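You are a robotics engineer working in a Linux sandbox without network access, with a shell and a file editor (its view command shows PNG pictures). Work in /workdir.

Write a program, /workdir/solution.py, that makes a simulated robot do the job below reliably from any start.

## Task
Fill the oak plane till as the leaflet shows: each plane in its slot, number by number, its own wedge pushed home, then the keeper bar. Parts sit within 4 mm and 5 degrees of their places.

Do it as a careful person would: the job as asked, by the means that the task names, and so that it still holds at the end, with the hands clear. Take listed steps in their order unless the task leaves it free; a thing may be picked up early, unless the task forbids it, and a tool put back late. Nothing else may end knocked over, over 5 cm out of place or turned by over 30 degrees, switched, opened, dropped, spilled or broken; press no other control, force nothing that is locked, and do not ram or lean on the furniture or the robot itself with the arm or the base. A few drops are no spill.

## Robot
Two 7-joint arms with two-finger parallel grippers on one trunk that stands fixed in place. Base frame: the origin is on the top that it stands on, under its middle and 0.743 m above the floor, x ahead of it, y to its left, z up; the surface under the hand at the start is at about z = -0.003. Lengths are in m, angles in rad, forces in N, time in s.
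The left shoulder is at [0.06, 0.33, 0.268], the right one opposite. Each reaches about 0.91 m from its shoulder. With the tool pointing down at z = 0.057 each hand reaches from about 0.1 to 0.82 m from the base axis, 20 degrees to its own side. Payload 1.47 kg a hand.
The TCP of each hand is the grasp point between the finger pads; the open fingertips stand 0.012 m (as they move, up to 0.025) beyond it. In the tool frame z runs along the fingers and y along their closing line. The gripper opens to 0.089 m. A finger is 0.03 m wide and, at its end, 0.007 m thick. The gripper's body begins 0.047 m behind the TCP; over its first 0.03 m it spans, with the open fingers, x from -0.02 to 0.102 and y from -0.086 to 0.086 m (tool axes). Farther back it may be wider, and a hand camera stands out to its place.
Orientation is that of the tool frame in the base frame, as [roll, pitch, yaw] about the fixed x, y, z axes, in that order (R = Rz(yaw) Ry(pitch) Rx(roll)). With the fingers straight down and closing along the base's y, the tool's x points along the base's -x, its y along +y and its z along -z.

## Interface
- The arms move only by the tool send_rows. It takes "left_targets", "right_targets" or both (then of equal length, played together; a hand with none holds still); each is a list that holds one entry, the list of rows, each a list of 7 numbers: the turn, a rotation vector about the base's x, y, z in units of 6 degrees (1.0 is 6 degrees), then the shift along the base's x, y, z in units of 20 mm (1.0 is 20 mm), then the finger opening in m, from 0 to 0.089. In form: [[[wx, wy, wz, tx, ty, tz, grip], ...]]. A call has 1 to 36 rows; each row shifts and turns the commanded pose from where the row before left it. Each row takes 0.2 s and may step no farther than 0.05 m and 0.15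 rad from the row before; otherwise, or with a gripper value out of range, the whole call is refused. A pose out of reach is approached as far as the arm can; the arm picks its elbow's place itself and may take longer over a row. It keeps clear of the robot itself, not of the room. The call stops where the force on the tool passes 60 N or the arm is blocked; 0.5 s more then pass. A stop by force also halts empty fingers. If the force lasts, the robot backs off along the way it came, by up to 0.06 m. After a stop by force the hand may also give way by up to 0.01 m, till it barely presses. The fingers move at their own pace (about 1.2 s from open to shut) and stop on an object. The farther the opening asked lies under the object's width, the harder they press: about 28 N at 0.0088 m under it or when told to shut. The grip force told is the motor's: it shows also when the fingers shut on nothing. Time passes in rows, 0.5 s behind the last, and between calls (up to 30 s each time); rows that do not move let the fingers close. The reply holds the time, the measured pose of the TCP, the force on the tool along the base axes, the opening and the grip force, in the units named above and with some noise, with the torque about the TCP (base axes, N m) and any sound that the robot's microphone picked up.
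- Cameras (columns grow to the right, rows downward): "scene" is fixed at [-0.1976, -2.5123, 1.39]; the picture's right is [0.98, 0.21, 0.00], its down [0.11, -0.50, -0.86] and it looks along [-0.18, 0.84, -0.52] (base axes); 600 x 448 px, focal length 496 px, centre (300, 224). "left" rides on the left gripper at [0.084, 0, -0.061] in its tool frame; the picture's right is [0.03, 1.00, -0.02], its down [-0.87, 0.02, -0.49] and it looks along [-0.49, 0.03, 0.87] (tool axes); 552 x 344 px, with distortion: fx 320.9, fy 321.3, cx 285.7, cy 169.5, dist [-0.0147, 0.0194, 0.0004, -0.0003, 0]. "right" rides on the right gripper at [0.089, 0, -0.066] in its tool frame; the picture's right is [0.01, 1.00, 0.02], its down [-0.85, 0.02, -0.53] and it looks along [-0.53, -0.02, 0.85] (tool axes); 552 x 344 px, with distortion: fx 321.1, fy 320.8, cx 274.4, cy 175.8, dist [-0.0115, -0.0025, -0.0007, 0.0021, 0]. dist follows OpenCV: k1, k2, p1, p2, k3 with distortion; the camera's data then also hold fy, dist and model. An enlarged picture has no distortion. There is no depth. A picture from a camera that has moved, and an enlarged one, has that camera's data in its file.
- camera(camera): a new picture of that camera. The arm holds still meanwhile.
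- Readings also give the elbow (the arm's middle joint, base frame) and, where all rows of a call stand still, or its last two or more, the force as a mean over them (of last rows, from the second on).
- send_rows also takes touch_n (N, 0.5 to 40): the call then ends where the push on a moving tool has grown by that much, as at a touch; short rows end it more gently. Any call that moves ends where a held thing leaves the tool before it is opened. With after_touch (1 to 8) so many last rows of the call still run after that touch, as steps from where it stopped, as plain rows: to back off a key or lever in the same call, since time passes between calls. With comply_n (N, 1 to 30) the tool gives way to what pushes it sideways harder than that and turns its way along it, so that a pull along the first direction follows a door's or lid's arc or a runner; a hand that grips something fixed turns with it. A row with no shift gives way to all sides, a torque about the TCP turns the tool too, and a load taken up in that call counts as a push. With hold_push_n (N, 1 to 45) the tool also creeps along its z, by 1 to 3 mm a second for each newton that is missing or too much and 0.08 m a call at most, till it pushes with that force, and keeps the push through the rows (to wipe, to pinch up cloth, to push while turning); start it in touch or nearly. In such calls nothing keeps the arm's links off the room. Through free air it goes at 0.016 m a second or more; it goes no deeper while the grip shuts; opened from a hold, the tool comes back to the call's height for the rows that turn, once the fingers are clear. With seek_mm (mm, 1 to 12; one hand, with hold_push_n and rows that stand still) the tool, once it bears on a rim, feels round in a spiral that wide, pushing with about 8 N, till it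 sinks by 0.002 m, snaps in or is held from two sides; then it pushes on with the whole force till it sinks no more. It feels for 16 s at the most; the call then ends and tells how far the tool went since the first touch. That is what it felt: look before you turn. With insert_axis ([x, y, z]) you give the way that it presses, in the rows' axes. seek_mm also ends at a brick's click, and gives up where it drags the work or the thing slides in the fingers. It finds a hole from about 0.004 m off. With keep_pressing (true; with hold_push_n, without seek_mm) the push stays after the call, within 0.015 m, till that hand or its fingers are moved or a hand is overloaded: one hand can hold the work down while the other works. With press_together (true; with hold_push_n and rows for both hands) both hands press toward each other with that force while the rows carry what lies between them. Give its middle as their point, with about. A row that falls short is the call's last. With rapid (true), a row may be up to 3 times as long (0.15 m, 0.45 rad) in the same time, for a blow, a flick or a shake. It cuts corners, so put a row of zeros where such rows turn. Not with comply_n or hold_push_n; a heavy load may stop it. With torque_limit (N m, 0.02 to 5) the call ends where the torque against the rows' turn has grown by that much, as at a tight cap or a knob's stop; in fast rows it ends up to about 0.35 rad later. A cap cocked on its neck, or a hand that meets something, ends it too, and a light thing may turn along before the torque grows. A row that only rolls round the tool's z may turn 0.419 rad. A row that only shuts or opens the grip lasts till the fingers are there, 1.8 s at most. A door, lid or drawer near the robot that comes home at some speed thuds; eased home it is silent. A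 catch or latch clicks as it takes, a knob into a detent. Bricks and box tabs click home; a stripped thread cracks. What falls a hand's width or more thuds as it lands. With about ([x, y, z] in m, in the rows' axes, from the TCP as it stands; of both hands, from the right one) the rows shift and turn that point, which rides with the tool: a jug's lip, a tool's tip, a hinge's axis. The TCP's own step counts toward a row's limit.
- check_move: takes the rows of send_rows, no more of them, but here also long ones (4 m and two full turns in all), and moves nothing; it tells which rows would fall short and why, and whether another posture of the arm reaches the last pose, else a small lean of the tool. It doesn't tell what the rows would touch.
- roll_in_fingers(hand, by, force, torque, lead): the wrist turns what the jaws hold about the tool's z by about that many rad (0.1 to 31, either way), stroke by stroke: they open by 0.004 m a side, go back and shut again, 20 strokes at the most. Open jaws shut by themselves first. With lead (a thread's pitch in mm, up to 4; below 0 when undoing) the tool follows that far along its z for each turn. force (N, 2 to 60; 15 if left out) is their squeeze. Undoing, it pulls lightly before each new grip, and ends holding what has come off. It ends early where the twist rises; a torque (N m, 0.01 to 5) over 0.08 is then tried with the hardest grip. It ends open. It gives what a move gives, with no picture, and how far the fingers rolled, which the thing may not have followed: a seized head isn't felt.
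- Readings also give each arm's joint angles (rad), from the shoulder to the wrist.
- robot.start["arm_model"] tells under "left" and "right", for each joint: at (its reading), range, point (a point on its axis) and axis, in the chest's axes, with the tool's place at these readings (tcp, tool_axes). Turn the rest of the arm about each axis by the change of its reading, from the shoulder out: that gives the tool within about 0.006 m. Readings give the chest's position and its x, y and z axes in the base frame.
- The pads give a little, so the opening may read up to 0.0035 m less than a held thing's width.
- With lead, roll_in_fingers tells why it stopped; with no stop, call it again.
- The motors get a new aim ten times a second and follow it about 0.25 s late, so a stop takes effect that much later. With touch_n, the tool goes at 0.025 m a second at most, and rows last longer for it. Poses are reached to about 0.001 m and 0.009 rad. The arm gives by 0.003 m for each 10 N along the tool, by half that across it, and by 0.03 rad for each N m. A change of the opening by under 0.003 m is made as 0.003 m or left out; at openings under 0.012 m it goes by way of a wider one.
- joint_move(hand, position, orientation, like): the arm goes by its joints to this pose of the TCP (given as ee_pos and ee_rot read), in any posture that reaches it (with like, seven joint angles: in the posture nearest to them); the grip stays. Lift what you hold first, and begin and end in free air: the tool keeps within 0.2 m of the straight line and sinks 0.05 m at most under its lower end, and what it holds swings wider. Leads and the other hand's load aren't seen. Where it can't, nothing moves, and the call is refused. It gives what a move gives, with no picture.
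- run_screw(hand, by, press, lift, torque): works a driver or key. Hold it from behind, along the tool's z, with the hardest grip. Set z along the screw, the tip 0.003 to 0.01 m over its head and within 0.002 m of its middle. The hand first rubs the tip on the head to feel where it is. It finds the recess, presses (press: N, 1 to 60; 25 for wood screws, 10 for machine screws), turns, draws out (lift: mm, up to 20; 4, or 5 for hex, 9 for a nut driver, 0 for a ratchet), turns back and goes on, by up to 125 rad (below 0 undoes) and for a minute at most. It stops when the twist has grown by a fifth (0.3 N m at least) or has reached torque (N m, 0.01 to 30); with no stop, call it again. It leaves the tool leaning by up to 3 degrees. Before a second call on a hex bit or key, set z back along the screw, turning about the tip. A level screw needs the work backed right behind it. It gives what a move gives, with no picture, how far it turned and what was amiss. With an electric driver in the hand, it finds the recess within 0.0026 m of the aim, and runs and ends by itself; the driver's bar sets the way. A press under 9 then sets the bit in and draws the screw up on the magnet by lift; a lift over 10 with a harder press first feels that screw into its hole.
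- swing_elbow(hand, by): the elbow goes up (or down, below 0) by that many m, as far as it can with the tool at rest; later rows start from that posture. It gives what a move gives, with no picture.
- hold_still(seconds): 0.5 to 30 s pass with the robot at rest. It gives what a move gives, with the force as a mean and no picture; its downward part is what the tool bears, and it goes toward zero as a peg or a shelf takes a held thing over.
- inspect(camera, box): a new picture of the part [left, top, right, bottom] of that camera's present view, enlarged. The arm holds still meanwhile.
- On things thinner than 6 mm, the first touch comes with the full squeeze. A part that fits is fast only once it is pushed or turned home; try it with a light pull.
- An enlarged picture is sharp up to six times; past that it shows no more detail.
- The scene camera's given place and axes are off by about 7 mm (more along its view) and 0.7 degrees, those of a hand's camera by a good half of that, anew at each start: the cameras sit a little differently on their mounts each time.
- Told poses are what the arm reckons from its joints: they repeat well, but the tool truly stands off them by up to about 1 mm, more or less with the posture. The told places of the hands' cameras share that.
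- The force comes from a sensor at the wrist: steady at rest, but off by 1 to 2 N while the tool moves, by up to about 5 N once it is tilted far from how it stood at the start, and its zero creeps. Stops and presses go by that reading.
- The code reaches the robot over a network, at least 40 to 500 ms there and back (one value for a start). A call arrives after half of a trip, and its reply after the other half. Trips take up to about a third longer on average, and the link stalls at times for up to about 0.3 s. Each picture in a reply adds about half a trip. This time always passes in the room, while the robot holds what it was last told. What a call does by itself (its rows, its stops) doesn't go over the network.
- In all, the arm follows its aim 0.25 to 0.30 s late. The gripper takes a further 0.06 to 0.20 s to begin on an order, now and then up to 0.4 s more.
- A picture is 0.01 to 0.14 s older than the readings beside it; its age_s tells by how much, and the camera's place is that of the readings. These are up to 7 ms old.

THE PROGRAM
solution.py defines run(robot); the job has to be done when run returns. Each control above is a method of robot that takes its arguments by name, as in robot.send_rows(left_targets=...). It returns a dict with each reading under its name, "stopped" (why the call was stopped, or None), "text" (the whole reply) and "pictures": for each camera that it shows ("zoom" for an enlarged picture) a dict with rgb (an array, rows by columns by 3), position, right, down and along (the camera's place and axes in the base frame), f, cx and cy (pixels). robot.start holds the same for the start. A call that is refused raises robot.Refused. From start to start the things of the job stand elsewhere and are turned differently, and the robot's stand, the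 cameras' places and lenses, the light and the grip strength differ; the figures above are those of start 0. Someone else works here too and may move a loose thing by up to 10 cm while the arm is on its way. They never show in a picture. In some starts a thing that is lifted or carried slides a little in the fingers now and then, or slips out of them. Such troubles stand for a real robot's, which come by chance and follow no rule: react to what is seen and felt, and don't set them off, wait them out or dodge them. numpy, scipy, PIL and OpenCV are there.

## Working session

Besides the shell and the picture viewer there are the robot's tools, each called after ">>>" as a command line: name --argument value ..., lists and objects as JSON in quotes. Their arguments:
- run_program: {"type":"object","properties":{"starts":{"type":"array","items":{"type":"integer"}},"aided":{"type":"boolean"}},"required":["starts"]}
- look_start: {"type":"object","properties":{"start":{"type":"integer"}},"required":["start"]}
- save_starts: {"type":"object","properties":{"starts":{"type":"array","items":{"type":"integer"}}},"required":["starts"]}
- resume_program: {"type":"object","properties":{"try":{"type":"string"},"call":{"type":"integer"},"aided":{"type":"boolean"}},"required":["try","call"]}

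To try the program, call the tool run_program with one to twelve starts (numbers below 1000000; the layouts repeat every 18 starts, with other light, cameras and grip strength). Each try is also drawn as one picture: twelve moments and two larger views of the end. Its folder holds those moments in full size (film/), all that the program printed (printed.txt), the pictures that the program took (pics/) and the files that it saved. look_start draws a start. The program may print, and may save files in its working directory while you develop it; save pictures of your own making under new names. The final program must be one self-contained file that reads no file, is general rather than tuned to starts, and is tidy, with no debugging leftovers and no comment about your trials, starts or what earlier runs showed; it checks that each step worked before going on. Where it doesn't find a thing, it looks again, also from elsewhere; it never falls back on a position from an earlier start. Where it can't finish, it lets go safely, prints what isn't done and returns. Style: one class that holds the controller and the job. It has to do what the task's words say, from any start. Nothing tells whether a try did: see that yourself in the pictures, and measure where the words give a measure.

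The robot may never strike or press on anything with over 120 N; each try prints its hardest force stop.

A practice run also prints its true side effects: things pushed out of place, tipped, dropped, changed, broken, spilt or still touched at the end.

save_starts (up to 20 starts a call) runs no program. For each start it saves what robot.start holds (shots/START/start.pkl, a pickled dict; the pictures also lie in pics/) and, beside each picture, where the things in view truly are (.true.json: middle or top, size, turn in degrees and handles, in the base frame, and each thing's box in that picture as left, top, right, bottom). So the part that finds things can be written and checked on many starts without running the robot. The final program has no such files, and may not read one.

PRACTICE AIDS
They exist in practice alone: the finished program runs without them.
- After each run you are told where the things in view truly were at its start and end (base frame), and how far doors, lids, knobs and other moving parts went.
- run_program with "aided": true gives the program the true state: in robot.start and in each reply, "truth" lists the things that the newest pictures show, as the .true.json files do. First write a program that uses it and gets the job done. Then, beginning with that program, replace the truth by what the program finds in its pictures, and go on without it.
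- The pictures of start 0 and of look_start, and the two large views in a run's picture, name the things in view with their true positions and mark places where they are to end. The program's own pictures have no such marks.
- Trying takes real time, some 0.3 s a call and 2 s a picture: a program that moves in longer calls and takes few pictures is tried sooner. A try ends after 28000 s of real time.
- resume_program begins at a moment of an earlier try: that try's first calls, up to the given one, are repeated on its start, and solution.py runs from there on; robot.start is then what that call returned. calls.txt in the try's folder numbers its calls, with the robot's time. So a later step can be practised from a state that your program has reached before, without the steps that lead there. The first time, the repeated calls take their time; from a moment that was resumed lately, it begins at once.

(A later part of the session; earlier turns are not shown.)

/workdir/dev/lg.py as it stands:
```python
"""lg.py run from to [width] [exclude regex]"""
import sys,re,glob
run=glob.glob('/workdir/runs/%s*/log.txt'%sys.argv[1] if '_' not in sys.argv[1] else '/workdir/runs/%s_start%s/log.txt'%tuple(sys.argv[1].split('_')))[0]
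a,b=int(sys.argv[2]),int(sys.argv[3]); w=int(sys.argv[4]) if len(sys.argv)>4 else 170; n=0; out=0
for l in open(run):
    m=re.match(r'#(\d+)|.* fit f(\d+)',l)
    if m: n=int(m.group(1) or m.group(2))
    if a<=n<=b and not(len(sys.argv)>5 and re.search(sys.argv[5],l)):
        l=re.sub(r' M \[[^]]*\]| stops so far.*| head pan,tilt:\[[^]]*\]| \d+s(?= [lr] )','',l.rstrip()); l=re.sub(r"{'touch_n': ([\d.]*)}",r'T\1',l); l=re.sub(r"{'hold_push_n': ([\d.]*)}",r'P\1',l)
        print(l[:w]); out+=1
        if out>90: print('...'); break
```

```bash
cd /workdir && python3 dev/lg.py 043_30 215 300 210 | head -150
```

```text
#215 r set_fingers<let_go 1 [308.5 191.4 153.1] [-179.5 5.2 -1.4] F [-0.1,0.1,-0.5] g 17.3 0
#216 r let_go<put_in 5 [308.4 190.8 212.9] [-179.5 5.2 -1.4] F [-0.1,0.2,-0.2] g 17.3 0
 fit f0217_oak_till measure_place share 0.79 of 262 change [-0.5 -0. -0.1 0. 0. -0.2]
 fit f0217_orange_plane measure_place share 0.78 of 39 change [0.2 -0.1 0. 0. 0. 0. ]
 reg l [-0.1 -0. -0. 0. -0. -0. ] 0.77 of 39
 fit f0217_orange_wedge seat share 0.80 of 43 change [1.1 -0.2 1.3 0. 0.7 0. ]
 off place [1.1 -0.2 1.3 0. 0.7 0. ]
== cream wedge 0 #217
#218 l swing swing_to<go [269.4 495.2 480.2] dq 0.00 F [-0.3,-0.3,-0.4] g 88.7
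 grip right (4,50,13,3,0) open 14 cost 1.0
#219 r set_fingers<take 1 [308.2 191. 212.9] [-179.5 5.2 -1.4] F [-0.2,0.2,-0.6] g 25.3 0
#220 r swing swing_to<take [283.4 -106.2 213.5] dq 0.03 F [-0.3,0.0,-0.3] g 25.3
#221 r take<pick 4 [284.2 -106.3 139.4] [179.7 -50. -0.4] F [-0.3,0.2,-0.6] g 25.3 0
 fit f0222_cream_wedge take share 0.88 of 44 change [0.3 -0.5 -0.1 0. 0. -0.2]
#223 r close_on<take 9 [284.2 -106.1 79.4] [179.7 -50. -0.5] F [-0.4,0.5,-0.5] g 25.3 0
#224 r close_on<take 4 T6 [283.6 -105.6 39.6] [179.7 -50. -0.4] F [-0.2,0.9,-0.3] g 25.3 0
#225 r set_fingers<close_on 1 [283.6 -105.8 39.6] [-179.9 -50. -1. ] F [-0.3,0.4,-0.3] g 11.2 26
#226 r raise_from_rest<take 6 [283.5 -105.8 59.3] [-179.9 -50. -1. ] F [0.0,0.7,-0.9] g 11.2 26
#227 r take<pick 2 [284.1 -106.4 79.6] [-179.9 -50. -1. ] F [-0.4,0.3,-0.8] g 11.2 26
#228 r go<fetch 6 [284.1 -106.3 213.2] [-179.8 -50. -1. ] F [0.1,0.2,-0.9] g 11.2 26
#229 r go<fetch 9 [263.6 143.2 229.8] [180. 5. -1.5] F [0.5,-0.1,-0.1] g 11.2 26
#230 l swing swing_to<go [322.2 246.9 299.9] dq 0.01 F [-0.5,0.2,-0.9] g 88.5
#231 l go<aim_camera 3 [322.9 246.5 271.4] [-179.9 22. 73.4] F [-0.6,0.1,-1.0] g 88.7 0
 fit f0233_oak_till measure_place share 0.78 of 365 change [0.7 0.2 -0. 0. 0. 0. ]
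 fit f0233_cream_plane measure_place share 0.79 of 75 change [-0.1 0.1 -0. 0. 0. 0.2]
 reg l [0.1 -0.2 -0.1 0. -0. -0. ] 0.84 of 53
 reg r [0. -0. -0.2 0. -0. -0. ] 0.62 of 22
 fit f0233_cream_wedge in_hand share 0.75 of 57 change [1.1 -0.3 -1.5 0. -0. -0.1]
#234 r line_up<enter 5 [267.8 141.9 211.8] [179.9 4.9 -1.5] F [0.0,0.3,-0.1] g 11.2 26
 fit f0236_oak_till measure_place share 0.80 of 352 change [-0.4 0.1 -0. 0. 0. -0. ]
 fit f0236_cream_plane measure_place share 0.81 of 67 change [0.2 0.1 -0. 0. 0. 0.1]
 reg l [-0. -0.1 -0. 0. -0. -0. ] 0.84 of 49
 reg r [0. 0. -0.2 -0. -0. -0. ] 0.63 of 18
 fit f0236_cream_wedge in_hand share 0.72 of 58 change [-0. 0.2 -0.1 0. 0. 0.1]
#237 r line_up<enter 4 [267.9 141.9 211.8] [179.9 4.9 -1.5] F [0.1,0.3,-0.3] g 11.2 26
#238 r enter<put_in 14 T6 [275.4 142.4 200.6] [179.9 5. -1.5] F [0.1,-0.1,-0.2] g 11.2 26 STOP row 12 : touch
#239 r enter<put_in 5 T14 [275.4 143.3 200.5] [179.9 5.2 -0.9] F [-5.4,-1.6,9.4] g 11.5 25
 fit f0241_oak_till measure_place share 0.78 of 347 change [0.2 -0. -0. 0. 0. -0.1]
 fit f0241_cream_plane measure_place share 0.82 of 64 change [0.1 0.3 0. 0. 0. -0.1]
 reg l [0. 0. 0. 0. 0. 0.] 0.83 of 46
 reg r [-0.1 -0. -0.2 -0. -0. 0. ] 0.68 of 18
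 fit f0241_cream_wedge in_hand share 0.83 of 46 change [-0.5 -0.3 0.4 -0. -0.5 -0.3]
#242 r push<put_in 8 T30 [278.2 144.6 194.9] [-179.4 5.7 -0.6] F [-11.3,-2.1,24.4] g 12.0 26
#243 r push<put_in 5 T15 [281.2 143.2 187.2] [-179.3 5.7 -0.4] F [-12.4,-1.6,24.2] g 11.5 26
#244 r push<put_in 5 T14 [283.8 143. 182.1] [-179.2 6. -0.3] F [-15.0,-1.5,26.8] g 11.5 26
#245 r push<put_in 3 T10 [286. 142.2 178. ] [-179. 6. -0.3] F [-15.1,-0.6,27.7] g 11.5 25
#246 r push<put_in 3 T10 [287.9 141.9 173.8] [-179.1 5.9 -0.3] F [-15.1,-0.9,28.0] g 11.5 26
#247 r push<put_in 2 T9 [289.8 141.7 170.7] [-179. 6. -0.2] F [-14.8,-0.1,27.8] g 11.5 26
#248 r push<put_in 3 T10 [291.8 141.7 167.1] [-179. 6.1 -0.2] F [-15.5,-0.3,27.2] g 11.5 25
#249 r push<put_in 3 T10 [294.3 142. 163.3] [-179.2 6.2 -0.2] F [-16.2,-1.3,27.2] g 11.5 26
#250 r push<put_in 3 T9 [296.8 141.5 160.5] [-179.1 6.2 -0.1] F [-17.3,-0.3,26.7] g 11.5 26
#251 r push<put_in 2 T9 [301.8 140.6 156.3] [-179. 5.9 -0.4] F [-12.6,1.2,23.8] g 11.2 26
#252 r push<put_in 2 T14 [303. 141. 156.] [-179.2 5.9 -0.3] F [-14.2,-1.8,27.8] g 11.5 26
#253 r push<put_in 2 T10 [304.3 141.3 154.8] [-179.2 5.8 -0.4] F [-12.8,-2.0,29.9] g 11.5 26
#254 r push<put_in 2 T9 [306.8 141. 150.6] [-179.1 5.6 -0.6] F [-9.0,0.2,24.9] g 11.2 26
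#255 r push<put_in 2 T15 [306.9 141.1 150.5] [-179.1 5.6 -0.5] F [-10.9,-0.8,27.2] g 11.2 26
#256 r push<put_in 2 T12 [307.3 141.5 150.1] [-179.3 5.8 -0.4] F [-12.9,-2.0,29.3] g 11.5 26
#257 r push<put_in 2 T10 [309.2 141.2 145.7] [-179.1 5.6 -0.5] F [-11.2,-1.1,25.5] g 11.5 26
#258 r push<put_in 4 [309.4 141.3 145.5] [-179. 6. -0.2] F [-6.4,-1.5,9.4] g 11.5 26
#259 r set_fingers<let_go 1 [309.5 141.2 145.5] [-179.1 6. -0.2] F [-0.3,0.1,-0.4] g 18.7 0
#260 r let_go<put_in 5 [311.7 138.4 199.6] [-179.1 5.5 -0.2] F [-0.1,0.3,-0.7] g 18.5 0
 fit f0261_oak_till measure_place share 0.78 of 212 change [-0.2 0.1 -0.1 0. 0. -0.1]
 fit f0261_cream_plane measure_place share 0.85 of 45 change [0.2 0.1 -0. 0. 0. -0. ]
 reg l [-0. -0. -0. 0. 0. 0.] 0.85 of 45
 fit f0261_cream_wedge seat share 0.80 of 54 change [5.4 -0.2 2.9 0. 1.8 0.1]
 off place [-19. -0.2 2.9 0. 1.8 0.1]
#262 r go<park 3 [312.3 138.2 223.8] [-179.1 5.5 -0.2] F [-0.2,0.2,-0.6] g 18.7 0
#263 r swing swing_to<go [269.4 -495.6 480. ] dq 0.01 F [-0.5,0.4,-0.9] g 18.5
#264 l set_fingers<press 1 [322.8 246.5 271.3] [-179.9 22. 73.4] F [-0.8,-0.1,-0.9] g 0.0 21
#265 l swing swing_to<go [266.9 142. 271.8] dq 0.04 F [0.2,-0.2,-0.3] g 0.0
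#266 l go<press 8 [266.8 142.3 193.5] [-179.9 -9.9 -1.3] F [-0.2,-0.4,-0.4] g 0.0 21
#267 l press<install 8 T4 [273.5 141.7 185.3] [-179.9 -9.9 -1.4] F [-0.8,-0.5,0.2] g 0.0 20 STOP row 8 : touch
#268 l push<press 8 T40 [276.3 139.6 185.1] [179.5 -10.6 -1.5] F [-14.7,3.5,28.9] g 0.0 21
#269 l push<press 7 T19 [278.9 139.6 182.9] [179.4 -10.4 -1.7] F [-1.6,-0.5,1.5] g 0.0 21 STOP row 7 : touch
#270 l push<press 1 [278.8 139.8 182.9] [179.4 -10.4 -1.7] F [-0.7,-0.3,0.4] g 0.0 21
#271 l press<install 3 [269.7 139.9 210.4] [179.3 -10.5 -1.7] F [-0.5,-0.1,-0.4] g 0.0 21
#272 l swing swing_to<go [323.3 247.5 271.5] dq 0.01 F [-0.8,-0.2,-1.5] g 0.0
#273 l set_fingers<aim_camera 1 [323.4 247.4 271.4] [179.8 22.1 73.2] F [-0.8,0.1,-1.7] g 88.7 0
 fit f0274_oak_till measure_place share 0.81 of 208 change [-0.1 -0.4 -0. 0. 0. 0. ]
 fit f0274_cream_plane measure_place share 0.83 of 48 change [0.1 -0. 0. 0. 0. 0. ]
 reg l [-0. -0. -0. 0. 0. -0.] 0.83 of 48
 fit f0274_cream_wedge seat share 0.36 of 52 change [0.5 0. -0.3 0. -0.1 -0. ]
!! Trouble: the cream wedge doesn't sit in its place.
== cream wedge 1 #274
#275 l swing swing_to<go [269.7 495.1 480.5] dq 0.00 F [-0.3,-0.8,-0.2] g 88.7
#276 r swing swing_to<go [318.8 39.9 299.9] dq 0.04 F [0.4,0.3,-0.5] g 18.5
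#277 r go<aim_camera 3 [319.3 38.7 275.5] [179.9 23. -76.4] F [0.8,0.2,-0.7] g 18.5 0
#278 r set_fingers<aim_camera 1 [318.8 38.7 275.6] [179.9 23. -76.7] F [0.0,0.7,-1.0] g 88.7 0
 fit f0279_oak_till measure_place share 0.77 of 206 change [1.4 1.4 0.1 0. 0. 0. ]
 fit f0279_cream_plane measure_place share 0.75 of 55 change [0.6 -0.1 0. 0. 0. -0. ]
 reg r [-0.1 0.1 -0.1 -0. -0. 0. ] 0.75 of 55
...
```

```bash
cd /workdir && cat dev/pstat.py; python3 dev/pstat.py 04 | tail -40; cat dev/log.py | head -150
```

```text
import glob,re,sys,numpy as np
for p in sorted(sum((glob.glob('/workdir/runs/%s*/log.txt'%a) for a in sys.argv[1:]),[])):
    out=[];F=[];name=''
    for l in open(p):
        if l.startswith('=='): name=l.split()[1][:2]; F=[]
        m=re.search(r'push<(\w+) .*?touch_n.* F \[(.*?)\]',l)
        if m: F.append(np.linalg.norm(eval('['+m[2]+']'))); kind=m[1]
        m=re.search(r'off place \[(.*)\]',l)
        if m and F:
            o=[float(x) for x in m[1].split()]; out.append('%s%s %.0fN(%.0f,%.0f,%.0f)'%(name,' PRESS' if kind=='press' else '',np.median(F),o[0],o[2],o[4])); F=[]
    if out: print(p.split('/')[3],' | '.join(out))
041_start13 br 7N(1,0,-0)
042_start10 bl 8N(1,0,-0) | or 7N(1,0,-0) | cr 6N(1,1,0) | re 5N(1,0,-0) | br 4N(1,0,-0)
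042_start13 or 12N(2,1,0) | re 6N(0,1,0) | br 9N(1,1,0)
042_start17 cr 3N(1,1,0) | re 5N(2,1,0) | br 6N(1,0,-0)
042_start2 bl 5N(1,1,0) | cr 6N(0,0,0) | re 4N(1,1,0) | br 6N(0,0,-0)
042_start6 bl 3N(0,0,0) | or 6N(1,1,0) | cr 3N(1,1,0) | br 5N(0,1,0)
043_start19 bl 5N(0,0,0) | or 3N(0,1,0) | cr 4N(0,1,0) | re 4N(0,1,1) | br 6N(1,1,0)
043_start21 bl 15N(1,0,0) | or 9N(1,0,-0) | cr 16N(1,1,0) | re 19N(1,0,0) | br 10N(1,0,-0)
043_start23 bl 12N(1,1,0) | or 21N(2,1,1) | cr 21N(-0,1,0) | re 9N(0,0,-0) | br 13N(0,0,-0)
043_start24 bl 8N(1,1,0) | or 12N(1,1,0) | cr 7N(0,1,0) | re 8N(1,1,0) | br 5N(1,1,0)
043_start30 bl 19N(1,0,0) | or 16N(1,1,1) | cr 31N(-19,3,2)
043_start35 bl 5N(1,1,0) | or 6N(2,2,1) | cr 6N(1,1,0) | re 6N(1,0,-0) | br 7N(2,1,0)
import pickle,time,sys,traceback
np.set_printoptions(precision=1,suppress=True,linewidth=220)
import builtins,re
LOG=open('log.txt','w',buffering=1)
def log(*a): LOG.write(re.sub(r'\[ ','[',re.sub(r' +',' ',' '.join(map(str,a)))).replace(', ',',')+'\n')
def print(*a): log('!!',*a); builtins.print('#%d'%CUR[0].robot.n,*a)
CUR=[None]
NAMES={'oak plane till':'oak till','leaflet':'paper leaflet','keeper bar':'oak keeper'}
def extra(rep): return [f'{q}:{v}' for q,v in rep.items() if not re.match('left_|right_|chest|stopped|text|clock|pictures|truth|(left|right) joints allow',q)]
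def stop(rep): return 'STOP '+re.sub(r'stopped in |\(\w+ hand\)|; the commanded pose.*','',rep['stopped']).replace('the force on the tool changed by as much as was asked','touch')[:200] if rep['stopped'] else ''
def where(k=2):
    f=sys._getframe(2); n=[]
    while f and len(n)<k:
        if f.f_code.co_name not in('send','glide','follow','move','travel','run','<module>','call','<lambda>','<listcomp>','<genexpr>') and f.f_code.co_name not in n: n.append(f.f_code.co_name)
        f=f.f_back
    return '<'.join(n)
def six(T): return np.r_[T[:3,3]*1e3,Rotation.from_matrix(T[:3,:3]).as_euler('xyz',degrees=True)]
class Spy:
    def __init__(s,r): s.r=r; s.start=r.start; s.Refused=r.Refused; s.n=0; s.truth={}; s.note(r.start)
    def note(s,rep):
        for o in rep.get('truth',[]):
            name=NAMES.get(o['name'],o['name']); p=s.truth.get(name)
            if p and 'centre' in p and 'centre' in o and (np.abs(np.subtract(p['centre'],o['centre'])).max()>.0015 or p.get('tilt')!=o.get('tilt')): log('  TRUE' if any(t and t.name==name for t in s.f.held.values()) else '  MOVED',name,o['centre'],o.get('yaw'),o.get('tilt'),o['foot_top_z'],'by',np.subtract(o['centre'],p['centre'])*1e3)
            s.truth[name]=dict(o,n=s.n)
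    def __getattr__(s,k):
        def call(**a):
            try: rep=getattr(s.r,k)(**a)
            except s.Refused as e: s.n+=1; log('#%d'%s.n,k,'REFUSED',e); raise
            s.n+=1
            if k=='send_rows':
                h='left' if 'left_targets' in a else 'right'
                log('#%d %.0fs'%(s.n,rep['clock']),h[0],where(),len(a[h+'_targets'][0]),{q:round(float(v)) for q,v in a.items() if 'targets' not in q and 'axis' not in q} or '',np.array(rep[h+'_ee_pos'])*1e3,np.degrees(rep[h+'_ee_rot']),'F',rep[h+'_contact_force'],'M',rep[h+'_wrist_torque'],'g %.1f %.0f'%(rep[h+'_gripper_width']*1e3,rep[h+'_grip_force']),stop(rep),*extra(rep))
            elif k=='joint_move': log('#%d %.0fs'%(s.n,rep['clock']),a['hand'][0],'swing',where(),np.array(rep[a['hand']+'_ee_pos'])*1e3,'dq %.2f'%abs(np.subtract(rep[a['hand']+'_joint angles'],a['like'])).max(),'F',rep[a['hand']+'_contact_force'],'g %.1f'%(rep[a['hand']+'_gripper_width']*1e3),stop(rep),*extra(rep))
            elif k not in('camera','inspect'): log('#%d'%s.n,k,rep['stopped'])
            s.note(rep); return rep
        return call
class Logged(TillFiller):
    def __init__(s,robot): super().__init__(Spy(robot)); s.robot.f=s; CUR[0]=s; s.fits=[]
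    def shoot(s,*a,**k):
        v=super().shoot(*a,**k); v.n=s.robot.n; s.fits=[]; return v
    def state(s):
        return dict(errors=s.camera_errors,scale=s.scale,top=s.top,walls=s.walls,poses={t.name:t.pose for t in s.things},in_hand={t.name:t.in_hand for t in s.things},done={t.name:t.done for t in s.things},near={t.name:t.near for t in s.things},
                    held={h:t and t.name for h,t in s.held.items()},mounts=s.mounts,readings={k:v for k,v in s.readings.items() if k not in('pictures','text','truth')},truth=dict(s.robot.truth),openings=dict(s.openings),tried={t.name:list(t.tried) for t in s.things},tight={t.name:t.tight for t in s.things},aims=dict(s.aims))
    def keep(s,name,views,state=None,**k):
        pack=[dict({q:x for q,x in vars(v).items() if q in('focal','centre','told','hand','fingers','n')},jpg=cv2.imencode('.jpg',v.image.round().astype(np.uint8),[cv2.IMWRITE_JPEG_QUALITY,97,cv2.IMWRITE_JPEG_SAMPLING_FACTOR,cv2.IMWRITE_JPEG_SAMPLING_FACTOR_444])[1]) for v in views]
        pickle.dump(dict(views=pack,state=state or s.state(),**k),open(name+'.pkl','wb'))
    def error(s,thing,pose):
        o=s.robot.truth.get(thing.name)
        if not o or pose is None: return ''
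        return 'ERR%s %s %.1f'%('' if o['n']==s.robot.n else '(old)',(apply(pose,thing.shape.middle)-o['centre'])@level([0,0,0],heading(pose))[:3,:3]*1e3,(heading(pose)/DEG-o.get('yaw',0)-90*(thing.kind in('till','leaflet'))-180*(thing.kind in('plane','wedge'))+(90 if thing.kind=='keeper' else 180))%(180 if thing.kind=='keeper' else 360)-(90 if thing.kind=='keeper' else 180))
    def fit(s,thing,guess,views,spread,pivot=None,*a,**k):
        r=super().fit(thing,guess,views,spread,pivot,*a,**k); s.fits.append((r,thing,guess,views,spread,pivot,a,k)); return r
    def show(s,tag,state,pose=None):
        if not s.fits: return
        r,thing,guess,views,spread,pivot,a,k=max([f for f in s.fits if f[1] is s.fits[-1][1]],key=lambda f:f[0].share+(pose is not None and np.allclose(f[0].pose,pose,atol=2e-4)))
        name='f%04d_%s'%(views[-1].n,thing.name.replace(' ','_'))
        log('   fit',name,tag,'share %.2f of %.0f'%(r.share,r.amount),'change',six(inverse(guess@frame(thing.shape.middle))@r.pose@frame(thing.shape.middle)),s.error(thing,r.pose))
        s.keep(name,views,state,thing=thing.name,guess=guess,spread=spread,pivot=pivot,result=r.pose,args=(a,k),tag=tag,truth=dict(s.robot.truth)); s.fits=[]
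    def measure(s,*a,**k):
        st=s.state(); s.fits=[]
        try: return super().measure(*a,**k)
        finally: s.show(where(1),st)
    def register(s,view,thing):
        T=view.told; super().register(view,thing); M=thing.pose@frame(thing.shape.middle); log('    reg',view.hand[0],six(inverse(M)@view.told@inverse(T)@M),'%.2f of %.0f'%(s.fits[-1][0].share,s.fits[-1][0].amount)); s.fits=[]
    def measure_in_hand(s,hand,views):
        st=s.state(); part=s.held[hand]; s.fits=[]
        try: return super().measure_in_hand(hand,views)
        finally: s.show('in_hand',st,s.pose_of(part))
    def inspect_place(s,hand,part):
        super().inspect_place(hand,part); s.show('seat',s.state())
        if part.pose is not None: log('   off place',six(inverse(s.place_like(part,part.pose)@frame(part.shape.middle))@part.pose@frame(part.shape.middle)))
    def best_find(s,thing,views,*a,**k):
        r=super().best_find(thing,views,*a,**k)
        log('   find',thing.name,' '.join('%.2f'%c.score for c in s.last_candidates),r and '-> %.2f (%.2f of %.0f; %.2f) %s %s'%(r.score,r.share,r.amount,r.tint,six(r.pose@np.diag([1/norm(r.pose[:3,0])]*3+[1])),s.error(thing,r.pose)))
        return r
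    def candidates(s,*a,**k):
        s.last_candidates=super().candidates(*a,**k); return s.last_candidates
    def find_parts(s,parts,views,*a,**k):
        s.keep('v%04d_%s'%(s.robot.n,parts[0].name.replace(' ','_') if parts else ''),views,parts=[p.name for p in parts],args=(a,k)); return super().find_parts(parts,views,*a,**k)
    def calibrate_on_till(s,a,b):
        s.keep('c%04d'%s.robot.n,a+b); r=super().calibrate_on_till(a,b)
        log('   calibrated %.2f scale %.4f top %.1f'%(r,s.scale,s.top*1e3),*[six(e) for e in s.camera_errors.values()],s.error(s.till,s.till.pose),'walls',[round((s.till.pose[:3,3]@w[:3]-w[3])*1e3) for w in s.walls]); return r
    def overview(s,*a):
        v=super().overview(*a); s.keep('o%04d'%s.robot.n,v+s.first_views); return v
    def install(s,part,*a):
        log('==',part.name,*a,'#%d'%s.robot.n); s.keep('s%04d'%s.robot.n,[]); return super().install(part,*a)
    def plan_pick(s,*a):
        r=super().plan_pick(*a); log('   grip',*((r.hand,r.grip.what,'open %.0f cost %.1f'%((r.grip.opening-r.grip.width)*1e3,r.cost)) if r else ['NONE'])); return r
    def find_fallen(s,part,views):
        s.keep('v%04d_fallen_%s'%(s.robot.n,part.name.replace(' ','_')),views,parts=[part.name]); t=time.time(); super().find_fallen(part,views); o=s.robot.truth.get(part.name,{})
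        log('   fallen %.0fs'%(time.time()-t),part.pose is not None and six(part.pose@frame(part.shape.middle)),'true',o.get('centre'),o.get('yaw'),o.get('tilt'),o.get('foot_top_z'))
def run(robot):
    pickle.dump(robot.start,open('start.pkl','wb')); f=Logged(robot)
    try: f.run()
    except Exception: log(traceback.format_exc()); raise
    builtins.print('calls',f.robot.n,'clock %.0f'%f.readings['clock'])
```

```bash
cd /workdir && grep -E "^!!|^==|fallen|grip |seat share" runs/043_start30/log.txt | sed -n '/cream wedge 0/,$p' | cut -c1-170
```

```text
== cream wedge 0 #217
 grip right (4,50,13,3,0) open 14 cost 1.0
 fit f0261_cream_wedge seat share 0.80 of 54 change [5.4 -0.2 2.9 0. 1.8 0.1] 
 fit f0274_cream_wedge seat share 0.36 of 52 change [0.5 0. -0.3 0. -0.1 -0. ] 
!! Trouble: the cream wedge doesn't sit in its place.
== cream wedge 1 #274
 fit f0279_cream_wedge seat share 0.45 of 50 change [-1.7 -0. -0.5 -0. -0.4 0. ] 
 fallen 79s [337. -178.1 6.4 175.1 0.1 179.2] true None None None None
 fallen 62s [337.5 -48.6 0.2 -171.8 1.3 -0.2] true None None None None
 grip right (2,0,9,0,180) open 10 cost 6.7
!! Trouble: the fingers didn't get round the cream wedge.
== cream wedge 2 #304
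 fallen 70s [338.3 -44.5 10.8 5.9 -8.9 -1.7] true None None None None
 grip left (4,20,13,3,0) open 6 cost 12.4
!! Trouble: the fingers didn't get round the cream wedge.
== cream wedge 3 #323
 fallen 77s [338.3 -43.8 0.2 -178.1 -0.1 -1.1] true None None None None
 grip right (2,-15,9,3,180) open 5 cost 11.6
!! Trouble: the fingers didn't get round the cream wedge.
== cream wedge 4 #342
 fallen 81s [338.9 -44.1 0.3 -177.4 0.1 -0.9] true None None None None
!! Trouble: there was no room to hold the cream wedge.
== cream wedge 5 #352
 fallen 73s [338.9 -44.3 0. -178.2 0.1 -0.9] true None None None None
 grip left (2,0,9,3,180) open 7 cost 10.8
!! Trouble: the fingers didn't get round the cream wedge.
== cream wedge 6 #372
 fallen 71s [338.7 -45.5 -1. 173.2 0.9 -1.8] true None None None None
 grip NONE
!! Trouble: there was no room to hold the cream wedge.
== cream wedge 7 #381
 fallen 70s [339.2 -43.4 0.1 -177.4 0.1 -1.2] true None None None None
 grip right (2,-15,9,0,180) open 5 cost 12.6
!! Trouble: the fingers didn't get round the cream wedge.
== cream wedge 8 #400
 fallen 71s [339.7 -44.5 10. 2. -9.8 -1.6] true None None None None
 grip left (4,-10,13,0,0) open 6 cost 8.6
!! Trouble: the fingers didn't get round the cream wedge.
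== cream wedge 9 #419
 fallen 70s [340.3 -45.6 -1.1 179. 1.1 -1.9] true None None None None
 grip NONE
!! Trouble: there was no room to hold the cream wedge.
== cream wedge 10 #428
 fallen 67s [340.2 -44.6 9.2 2. -7.1 -1.4] true None None None None
 grip right (4,-10,13,3,0) open 6 cost 8.7
!! Trouble: the fingers didn't get round the cream wedge.
== cream wedge 11 #445
 fallen 69s [342.3 -42.3 0.2 179.2 0.2 -2. ] true None None None None
 grip NONE
!! Trouble: there was no room to hold the cream wedge.
!! Not in place: cream wedge,red wedge,brown wedge,oak keeper.
```

```bash
cd /workdir && sed -n 110,405p src/a_geometry.py
```

```text
def level(position, yaw):
    return frame(position, turn(yaw * UP))


def moved(pose, shift):
    return frame(pose[:3, 3] + shift, pose[:3, :3])


def raised(pose, height):
    return moved(pose, max(height - pose[2, 3], 0) * UP)


def close(first, second, millimetres, degrees):
    difference = inverse(first) @ second
    return norm(difference[:3, 3]) < millimetres * MM and norm(turn_of(difference)) < degrees * DEG


def inverse(pose):
    return np.linalg.inv(pose)


def apply(pose, points):
    return np.asarray(points) @ pose[:3, :3].T + pose[:3, 3]


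def heading(pose):
    return np.arctan2(pose[1, 0], pose[0, 0])


def wrap(angle):
    return (angle + np.pi) % (2 * np.pi) - np.pi


def norm(vectors):
    return np.linalg.norm(vectors, axis=-1)


def nudge(change):
    """A pose from three shifts and a rotation vector."""
    return frame(change[:3], turn(change[3:6]))


def pointing(yaw, lean=0.0):
    """The tool's orientation: its camera trails along yaw, and its fingers lean ahead by lean."""
    return turn(yaw * UP) @ turn([0, -lean, 0]) @ DOWN


def lean_and_yaw(pose):
    """Splits the tool's orientation into a lean from straight down (rotation vector) and a yaw."""
    axis = np.cross(-UP, pose[:3, 2])
    lean = axis / max(norm(axis), 1e-9) * np.arctan2(norm(axis), -pose[2, 2])
    return lean, heading(turn(-lean) @ pose[:3, :3] @ DOWN)


def between(start, goal, step, angle=0.14, spin=0.0, bow=0.0, eased=False):
    """Tool poses along a line, ends included. It may bow out along x; the yaw turns by the angle nearest to spin."""
    (lean, yaw), (last_lean, last_yaw) = lean_and_yaw(start), lean_and_yaw(goal)
    shift, tip, spin = (goal - start)[:3, 3], last_lean - lean, spin + wrap(last_yaw - yaw - spin)
    count = max(norm(abs(shift) + [np.pi * abs(bow), 0, 0]) / step, (norm(tip) + abs(spin)) / angle, 0.5)
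    shares = np.linspace(0, 1, int(np.ceil(count)) + 1)
    if eased:
        shares = np.r_[0, np.cumsum(np.convolve(np.diff(shares), np.ones(3) / 3))]
    return np.array([frame(start[:3, 3] + t * shift + [bow * np.sin(np.pi * t), 0, 0],
                           turn(lean + t * tip) @ pointing(yaw + t * spin)) for t in shares])


def way_out(tool):
    """The most upward direction in which the fingers slide off what lies between them."""
    way = UP - tool[2, 1] * tool[:3, 1]
    return way / norm(way)


def as_spheres(points):
    return np.c_[points, np.zeros(len(points))]


def other_hand(hand):
    return HANDS[1 - HANDS.index(hand)]


def roomy(legs, at_ends, wanted):
    """Whether legs keep the wanted room from each obstacle.

    An obstacle that is nearer at their ends may stay so, and then half the room will do for the others.
    """
    least = np.minimum(at_ends - MM, np.clip(at_ends.min() - MM, wanted / 2, wanted))
    return all((leg.room >= least).all() for leg in legs)


@contextmanager
def imagining(things, pose):
    """Lets moves be planned as if things lay at another pose or, with None, were gone."""
    real = [thing.pose for thing in things]
    for thing in things:
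        thing.pose = pose
    try:
        yield
    finally:
        for thing, pose in zip(things, real):
            thing.pose = pose


def carried(poses, spheres):
    """Where spheres that ride with the tool are at each of its poses."""
    centres = spheres[:, :3] @ poses[:, :3, :3].transpose(0, 2, 1) + poses[:, None, :3, 3]
    return np.dstack([centres, np.tile(spheres[:, 3], (len(poses), 1))])


# ---------------------------------------------------------------- shapes

def rectangle(left, right, low, high):
    return [(left, low), (right, low), (right, high), (left, high)]


def arc(x, y, radius, first, last, count):
    angles = np.linspace(first, last, count) * DEG
    return [(x + radius * np.cos(a), y + radius * np.sin(a)) for a in angles]


def prism(outline, axis, low, high):
    """A convex, anticlockwise outline drawn out along an axis.

    Gives its edges (two ends and the normals of the two faces) and its bounding planes.
    """
    corners = np.insert(np.array(outline, float), axis, 0, axis=1)
    sides = np.roll(outline, -1, axis=0) - np.array(outline)
    normals = np.insert(sides[:, ::-1] * [1, -1] / norm(sides)[:, None], axis, 0, axis=1)
    along = np.eye(3)[axis]
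    low, high = sorted((low, high))
    edges = []
    for i, (a, b) in enumerate(zip(corners, np.roll(corners, -1, axis=0))):
        edges.append([a + low * along, b + low * along, normals[i], -along])
        edges.append([a + high * along, b + high * along, normals[i], along])
        edges.append([a + low * along, a + high * along, normals[i], normals[i - 1]])
    planes = np.vstack([np.c_[normals, (normals * corners).sum(1)], [*along, high], [*-along, -low]])
    return np.array(edges), planes


def box(x, y, z):
    return prism(rectangle(*sorted(x), *sorted(y)), 2, *z)


def marking(outline, axis, height):
    """The rim of a hole in the face that lies at that height along the axis."""
    corners = np.insert(np.array(outline, float), axis, height, axis=1)
    normal = np.eye(3)[axis] * np.sign(height)
    return np.array([[a, b, normal, normal / 2] for a, b in zip(corners, np.roll(corners, -1, axis=0))])


def make_shape(prisms, markings=(), scale=1.0, step=10):
    """Joins prisms into a shape in metres: long lines, short edges, convex solids and points inside."""
    lines = np.concatenate([edges for edges, _ in prisms] + list(markings))
    pieces = []
    for a, b, first, second in lines:
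        cuts = np.linspace(a, b, int(np.ceil(norm(b - a) / step)) + 1)
        pieces += [[p, q, first, second] for p, q in zip(cuts, cuts[1:])]
    edges = np.array(pieces)
    for _, planes in prisms:
        for out, back in ((2, 3), (3, 2)):
            beside = edges[:, :2].mean(1) + 0.3 * edges[:, out] - 0.05 * edges[:, back]
            edges = edges[(beside @ planes[:, :3].T > planes[:, 3]).any(1)]
    edges[:, :2] *= scale * MM
    lines[:, :2] *= scale * MM
    points = edges[:, :2].mean(1)
    low, high = lines[:, 0].min(0), lines[:, 0].max(0)
    solids = [planes * [1, 1, 1, scale * MM] for _, planes in prisms]
    inside = low + (high - low) * (np.arange(1, 200)[:, None] * [0.8192, 0.6710, 0.5497] % 1)
    return Record(edges=edges, lines=lines, points=points, middle=(low + high) / 2, size=high - low,
                  solids=solids, core=inside[clearance(inside, solids) < -1.5 * MM][:24])


def till_shape(scale):
    rim, floor, neck = TILL_RIM, SLOT_FLOOR, TILL_RIM - 4
    front, back, side = SLOT_X - 96.4, SLOT_X + 96.4, 138
    prisms = [box((-114.3, 114.3), (-side, side), (0, floor)),
              prism([(-114.3, floor), (front, floor), (front, neck), (front - 2.5, rim), (-114.3, rim)],
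                    1, -side, side),
              prism([(back, floor), (114.3, floor), (114.3, rim), (back + 2.5, rim), (back, neck)],
                    1, -side, side)]
    slots = [(y - width / 2 - 0.8, y + width / 2 + 0.8) for y, width in zip(SLOT_Y, PLANE_WIDTHS)]
    for right, left in zip([s[1] for s in slots] + [-side], [side] + [s[0] for s in slots]):
        outline = [(right, floor), (left, floor)]
        outline += [(left, rim)] if left == side else [(left, neck), (left - 2.5, rim)]
        outline += [(right, rim)] if right == -side else [(right + 2.5, rim), (right, neck)]
        prisms.append(prism(outline, 0, front, back))
    for sign in (1, -1):
        prisms.append(box((PIN[0] - 12, PIN[0] + 12), (sign * 121.8, sign * 136.3), (rim, POST_TOP)))
        prisms.append(prism(arc(PIN[0], sign * PIN[1], 4, 0, 336, 15), 2, POST_TOP, PIN[2] - 2.5))
    floors = [marking(rectangle(front, back, *slot), 2, floor) for slot in slots]
    return make_shape(prisms, floors, scale, step=20)


def plane_shape(index, scale):
    half, slit, top = PLANE_WIDTHS[index] / 2, WEDGE_WIDTHS[index] / 2 + 0.55, PLANE_HEIGHT
    outline = [(-95, 0), (95, 0)] + arc(87, top - 8, 8, 0, 90, 5) + arc(-81, top - 14, 14, 90, 180, 5)
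    holes = [marking(rectangle(*MORTISE, -slit, slit), 2, top)]
    holes += [marking(arc(*ESCAPEMENT, 10, 0, 315, 8), 1, y) for y in (half, -half)]
    return make_shape([prism(outline, 1, -half, half)], holes, scale, step=14)


def wedge_shape(index, scale):
    half = WEDGE_WIDTHS[index] / 2
    outlines = ([(25.3, 0), (WEDGE_REACH, 0), (WEDGE_REACH, 1.9), (25.3, 16.4)], rectangle(0, 25.3, 0, 11.4),
                arc(0, HEAD_RADIUS, HEAD_RADIUS, -90, 247.5, 16))
    return make_shape([prism(outline, 1, -half, half) for outline in outlines], scale=scale)


def keeper_shape(scale):
    outline = (arc(139, 8, 4, 0, 90, 5) + arc(-139, 8, 4, 90, 180, 5)
               + arc(-139, -8, 4, 180, 270, 5) + arc(139, -8, 4, 270, 360, 5))
    holes = [marking(arc(x, 0, 4.8, 0, 330, 12), 2, z)
             for x in (PIN[1], -PIN[1]) for z in (KEEPER_HEIGHT, -0.01)]
    return make_shape([prism(outline, 2, 0, KEEPER_HEIGHT)], holes, scale, step=16)


def leaflet_shape(_scale):
    """The leaflet on its stand, which has one size; x runs from its lower edge to the back."""
    return make_shape([prism([(0, 0), (193, 0), (135, 265)], 1, -210, 210)], step=30)


def fingertip(opening):
    """How far the fingertips stand beyond the TCP: the fingers swing on links."""
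    return np.sqrt(0.055 ** 2 - (opening / 2 - 0.009) ** 2) - 0.030


def finger_shape(opening):
    """The front ends of the fingers in the tool frame: a pad on a plate, either side."""
    tip, gap = fingertip(opening) / MM, opening / MM / 2
    prisms = []
    for half, end, radius, inner, outer in ((15, tip - 1, 2.5, 0.1, 1.4), (16, tip, 3, 1.4, 7.1)):
        outline = ([(-half, tip - 20), (half, tip - 20)] + arc(half - radius, end - radius, radius, 0, 90, 5)
                   + arc(radius - half, end - radius, radius, 90, 180, 5))
        prisms += [prism(outline, 1, sign * (gap + inner), sign * (gap + outer)) for sign in (1, -1)]
    shape = make_shape(prisms, step=4.1)
    shape.edges = shape.edges[shape.points[:, 2] > (tip - 19) * MM]
    return shape


def finger_boxes(opening):
    """Boxes that cover the fingers in a picture."""
    tip, gap = fingertip(opening), opening / 2
    return [box((-0.017, 0.018), (sign * (gap - 0.0005), sign * (gap + thick)), (-0.07, end))
            for sign in (1, -1) for thick, end in ((0.009, tip + 0.001), (0.016, tip - 0.010), (0.04, tip - 0.04))]


def finger_solids(opening):
    return [planes for _, planes in finger_boxes(opening)]


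def hand_spheres(opening, camera):
    """Spheres (x, y, z, radius) in the tool frame that stand for the fingers, gripper and camera."""
    tip, gap = fingertip(opening), opening / 2
    half = [(x, y, tip - depth, 0) for depth in np.arange(0, 0.051, 0.005)
            for x in np.linspace(-1, 1, 5) * (0.016 if depth else 0.014) for y in (gap, gap + 0.007 + 0.5 * depth)]
    half += [(x, gap + 0.016, tip - depth, 0) for depth in (0.008, 0.013) for x in (-0.008, 0, 0.008)]
    half += [(x, gap + 0.038, tip - depth, 0) for depth in (0.055, 0.07) for x in (-0.018, 0.018)]
    half += [(0, gap + 0.024, tip - 0.061, 0.02), (0, gap / 2 + 0.035, -0.075, 0.024), (0, 0.02, -0.1, 0.04)]
    middle = [(0, 0, -0.135, 0.042), (0, 0, -0.17, 0.044), (0, 0, -0.205, 0.047), (0, 0, -0.24, 0.052),
              (-0.045, 0, -0.1, 0.026), (*apply(camera, [0, 0, -0.008]), 0.02), (0.07, 0, -0.1, 0.018)]
    return np.vstack([half, np.array(half) * [1, -1, 1, 1], middle])


def arm_spheres(poses, places, radii=(0.055, 0.055, 0.055)):
    """Coarse spheres along an upper arm, forearm, wrist and hand, for each of the arm's postures."""
    links = ((1, 2, UPPER_ARM_SPHERES), (3, 5, 7), (5, 6, 2))
    arm = [np.insert(np.linspace(places[:, a], places[:, b], count, axis=1), 3, radius, axis=2)
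           for (a, b, count), radius in zip(links, radii)]
    hand = np.array([(0, 0, -0.24, 0.05), (0, 0, -0.17, 0.045), (0, 0, -0.11, 0.05), (0.085, 0, -0.075, 0.025),
                     (0, 0.04, -0.055, 0.03), (0, -0.04, -0.055, 0.03), (0, 0, -0.01, 0.025)])
    return np.hstack(arm + [carried(poses, hand)])


def housing_spheres(places, outward):
    """Spheres where the forearm juts out beside the elbow and in beside the wrist; outward are the joints' axes."""
    line = np.linspace(places[:, 3], places[:, 5], 5, axis=1)
    centres = np.hstack([line[:, :3] + 0.085 * outward[:, 3:4], line[:, 3:] - 0.05 * outward[:, 5:6]])
    return np.insert(centres, 3, 0.055, axis=2)


def clearance(points, solids):
    """How far each point lies outside the solids, or a little less; below zero inside."""
    return np.min([(points @ s[:, :3].T - s[:, 3]).max(-1) for s in solids], axis=0)


def hidden(points, eye, solids):
    """Which points have one of the solids between them and the eye."""
    blocked = np.zeros(len(points), bool)
    for planes in solids:
        near = points @ planes[:, :3].T - planes[:, 3] + 0.2 * MM
        far = eye @ planes[:, :3].T - planes[:, 3] + 0.2 * MM
        crossing = near / (near - far - 1e-12)
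        enters = np.where(near > far, crossing, 0).max(1).clip(0, None)
        blocked |= enters < np.where(near <= far, crossing, 1).min(1).clip(None, 1)
    return blocked
```

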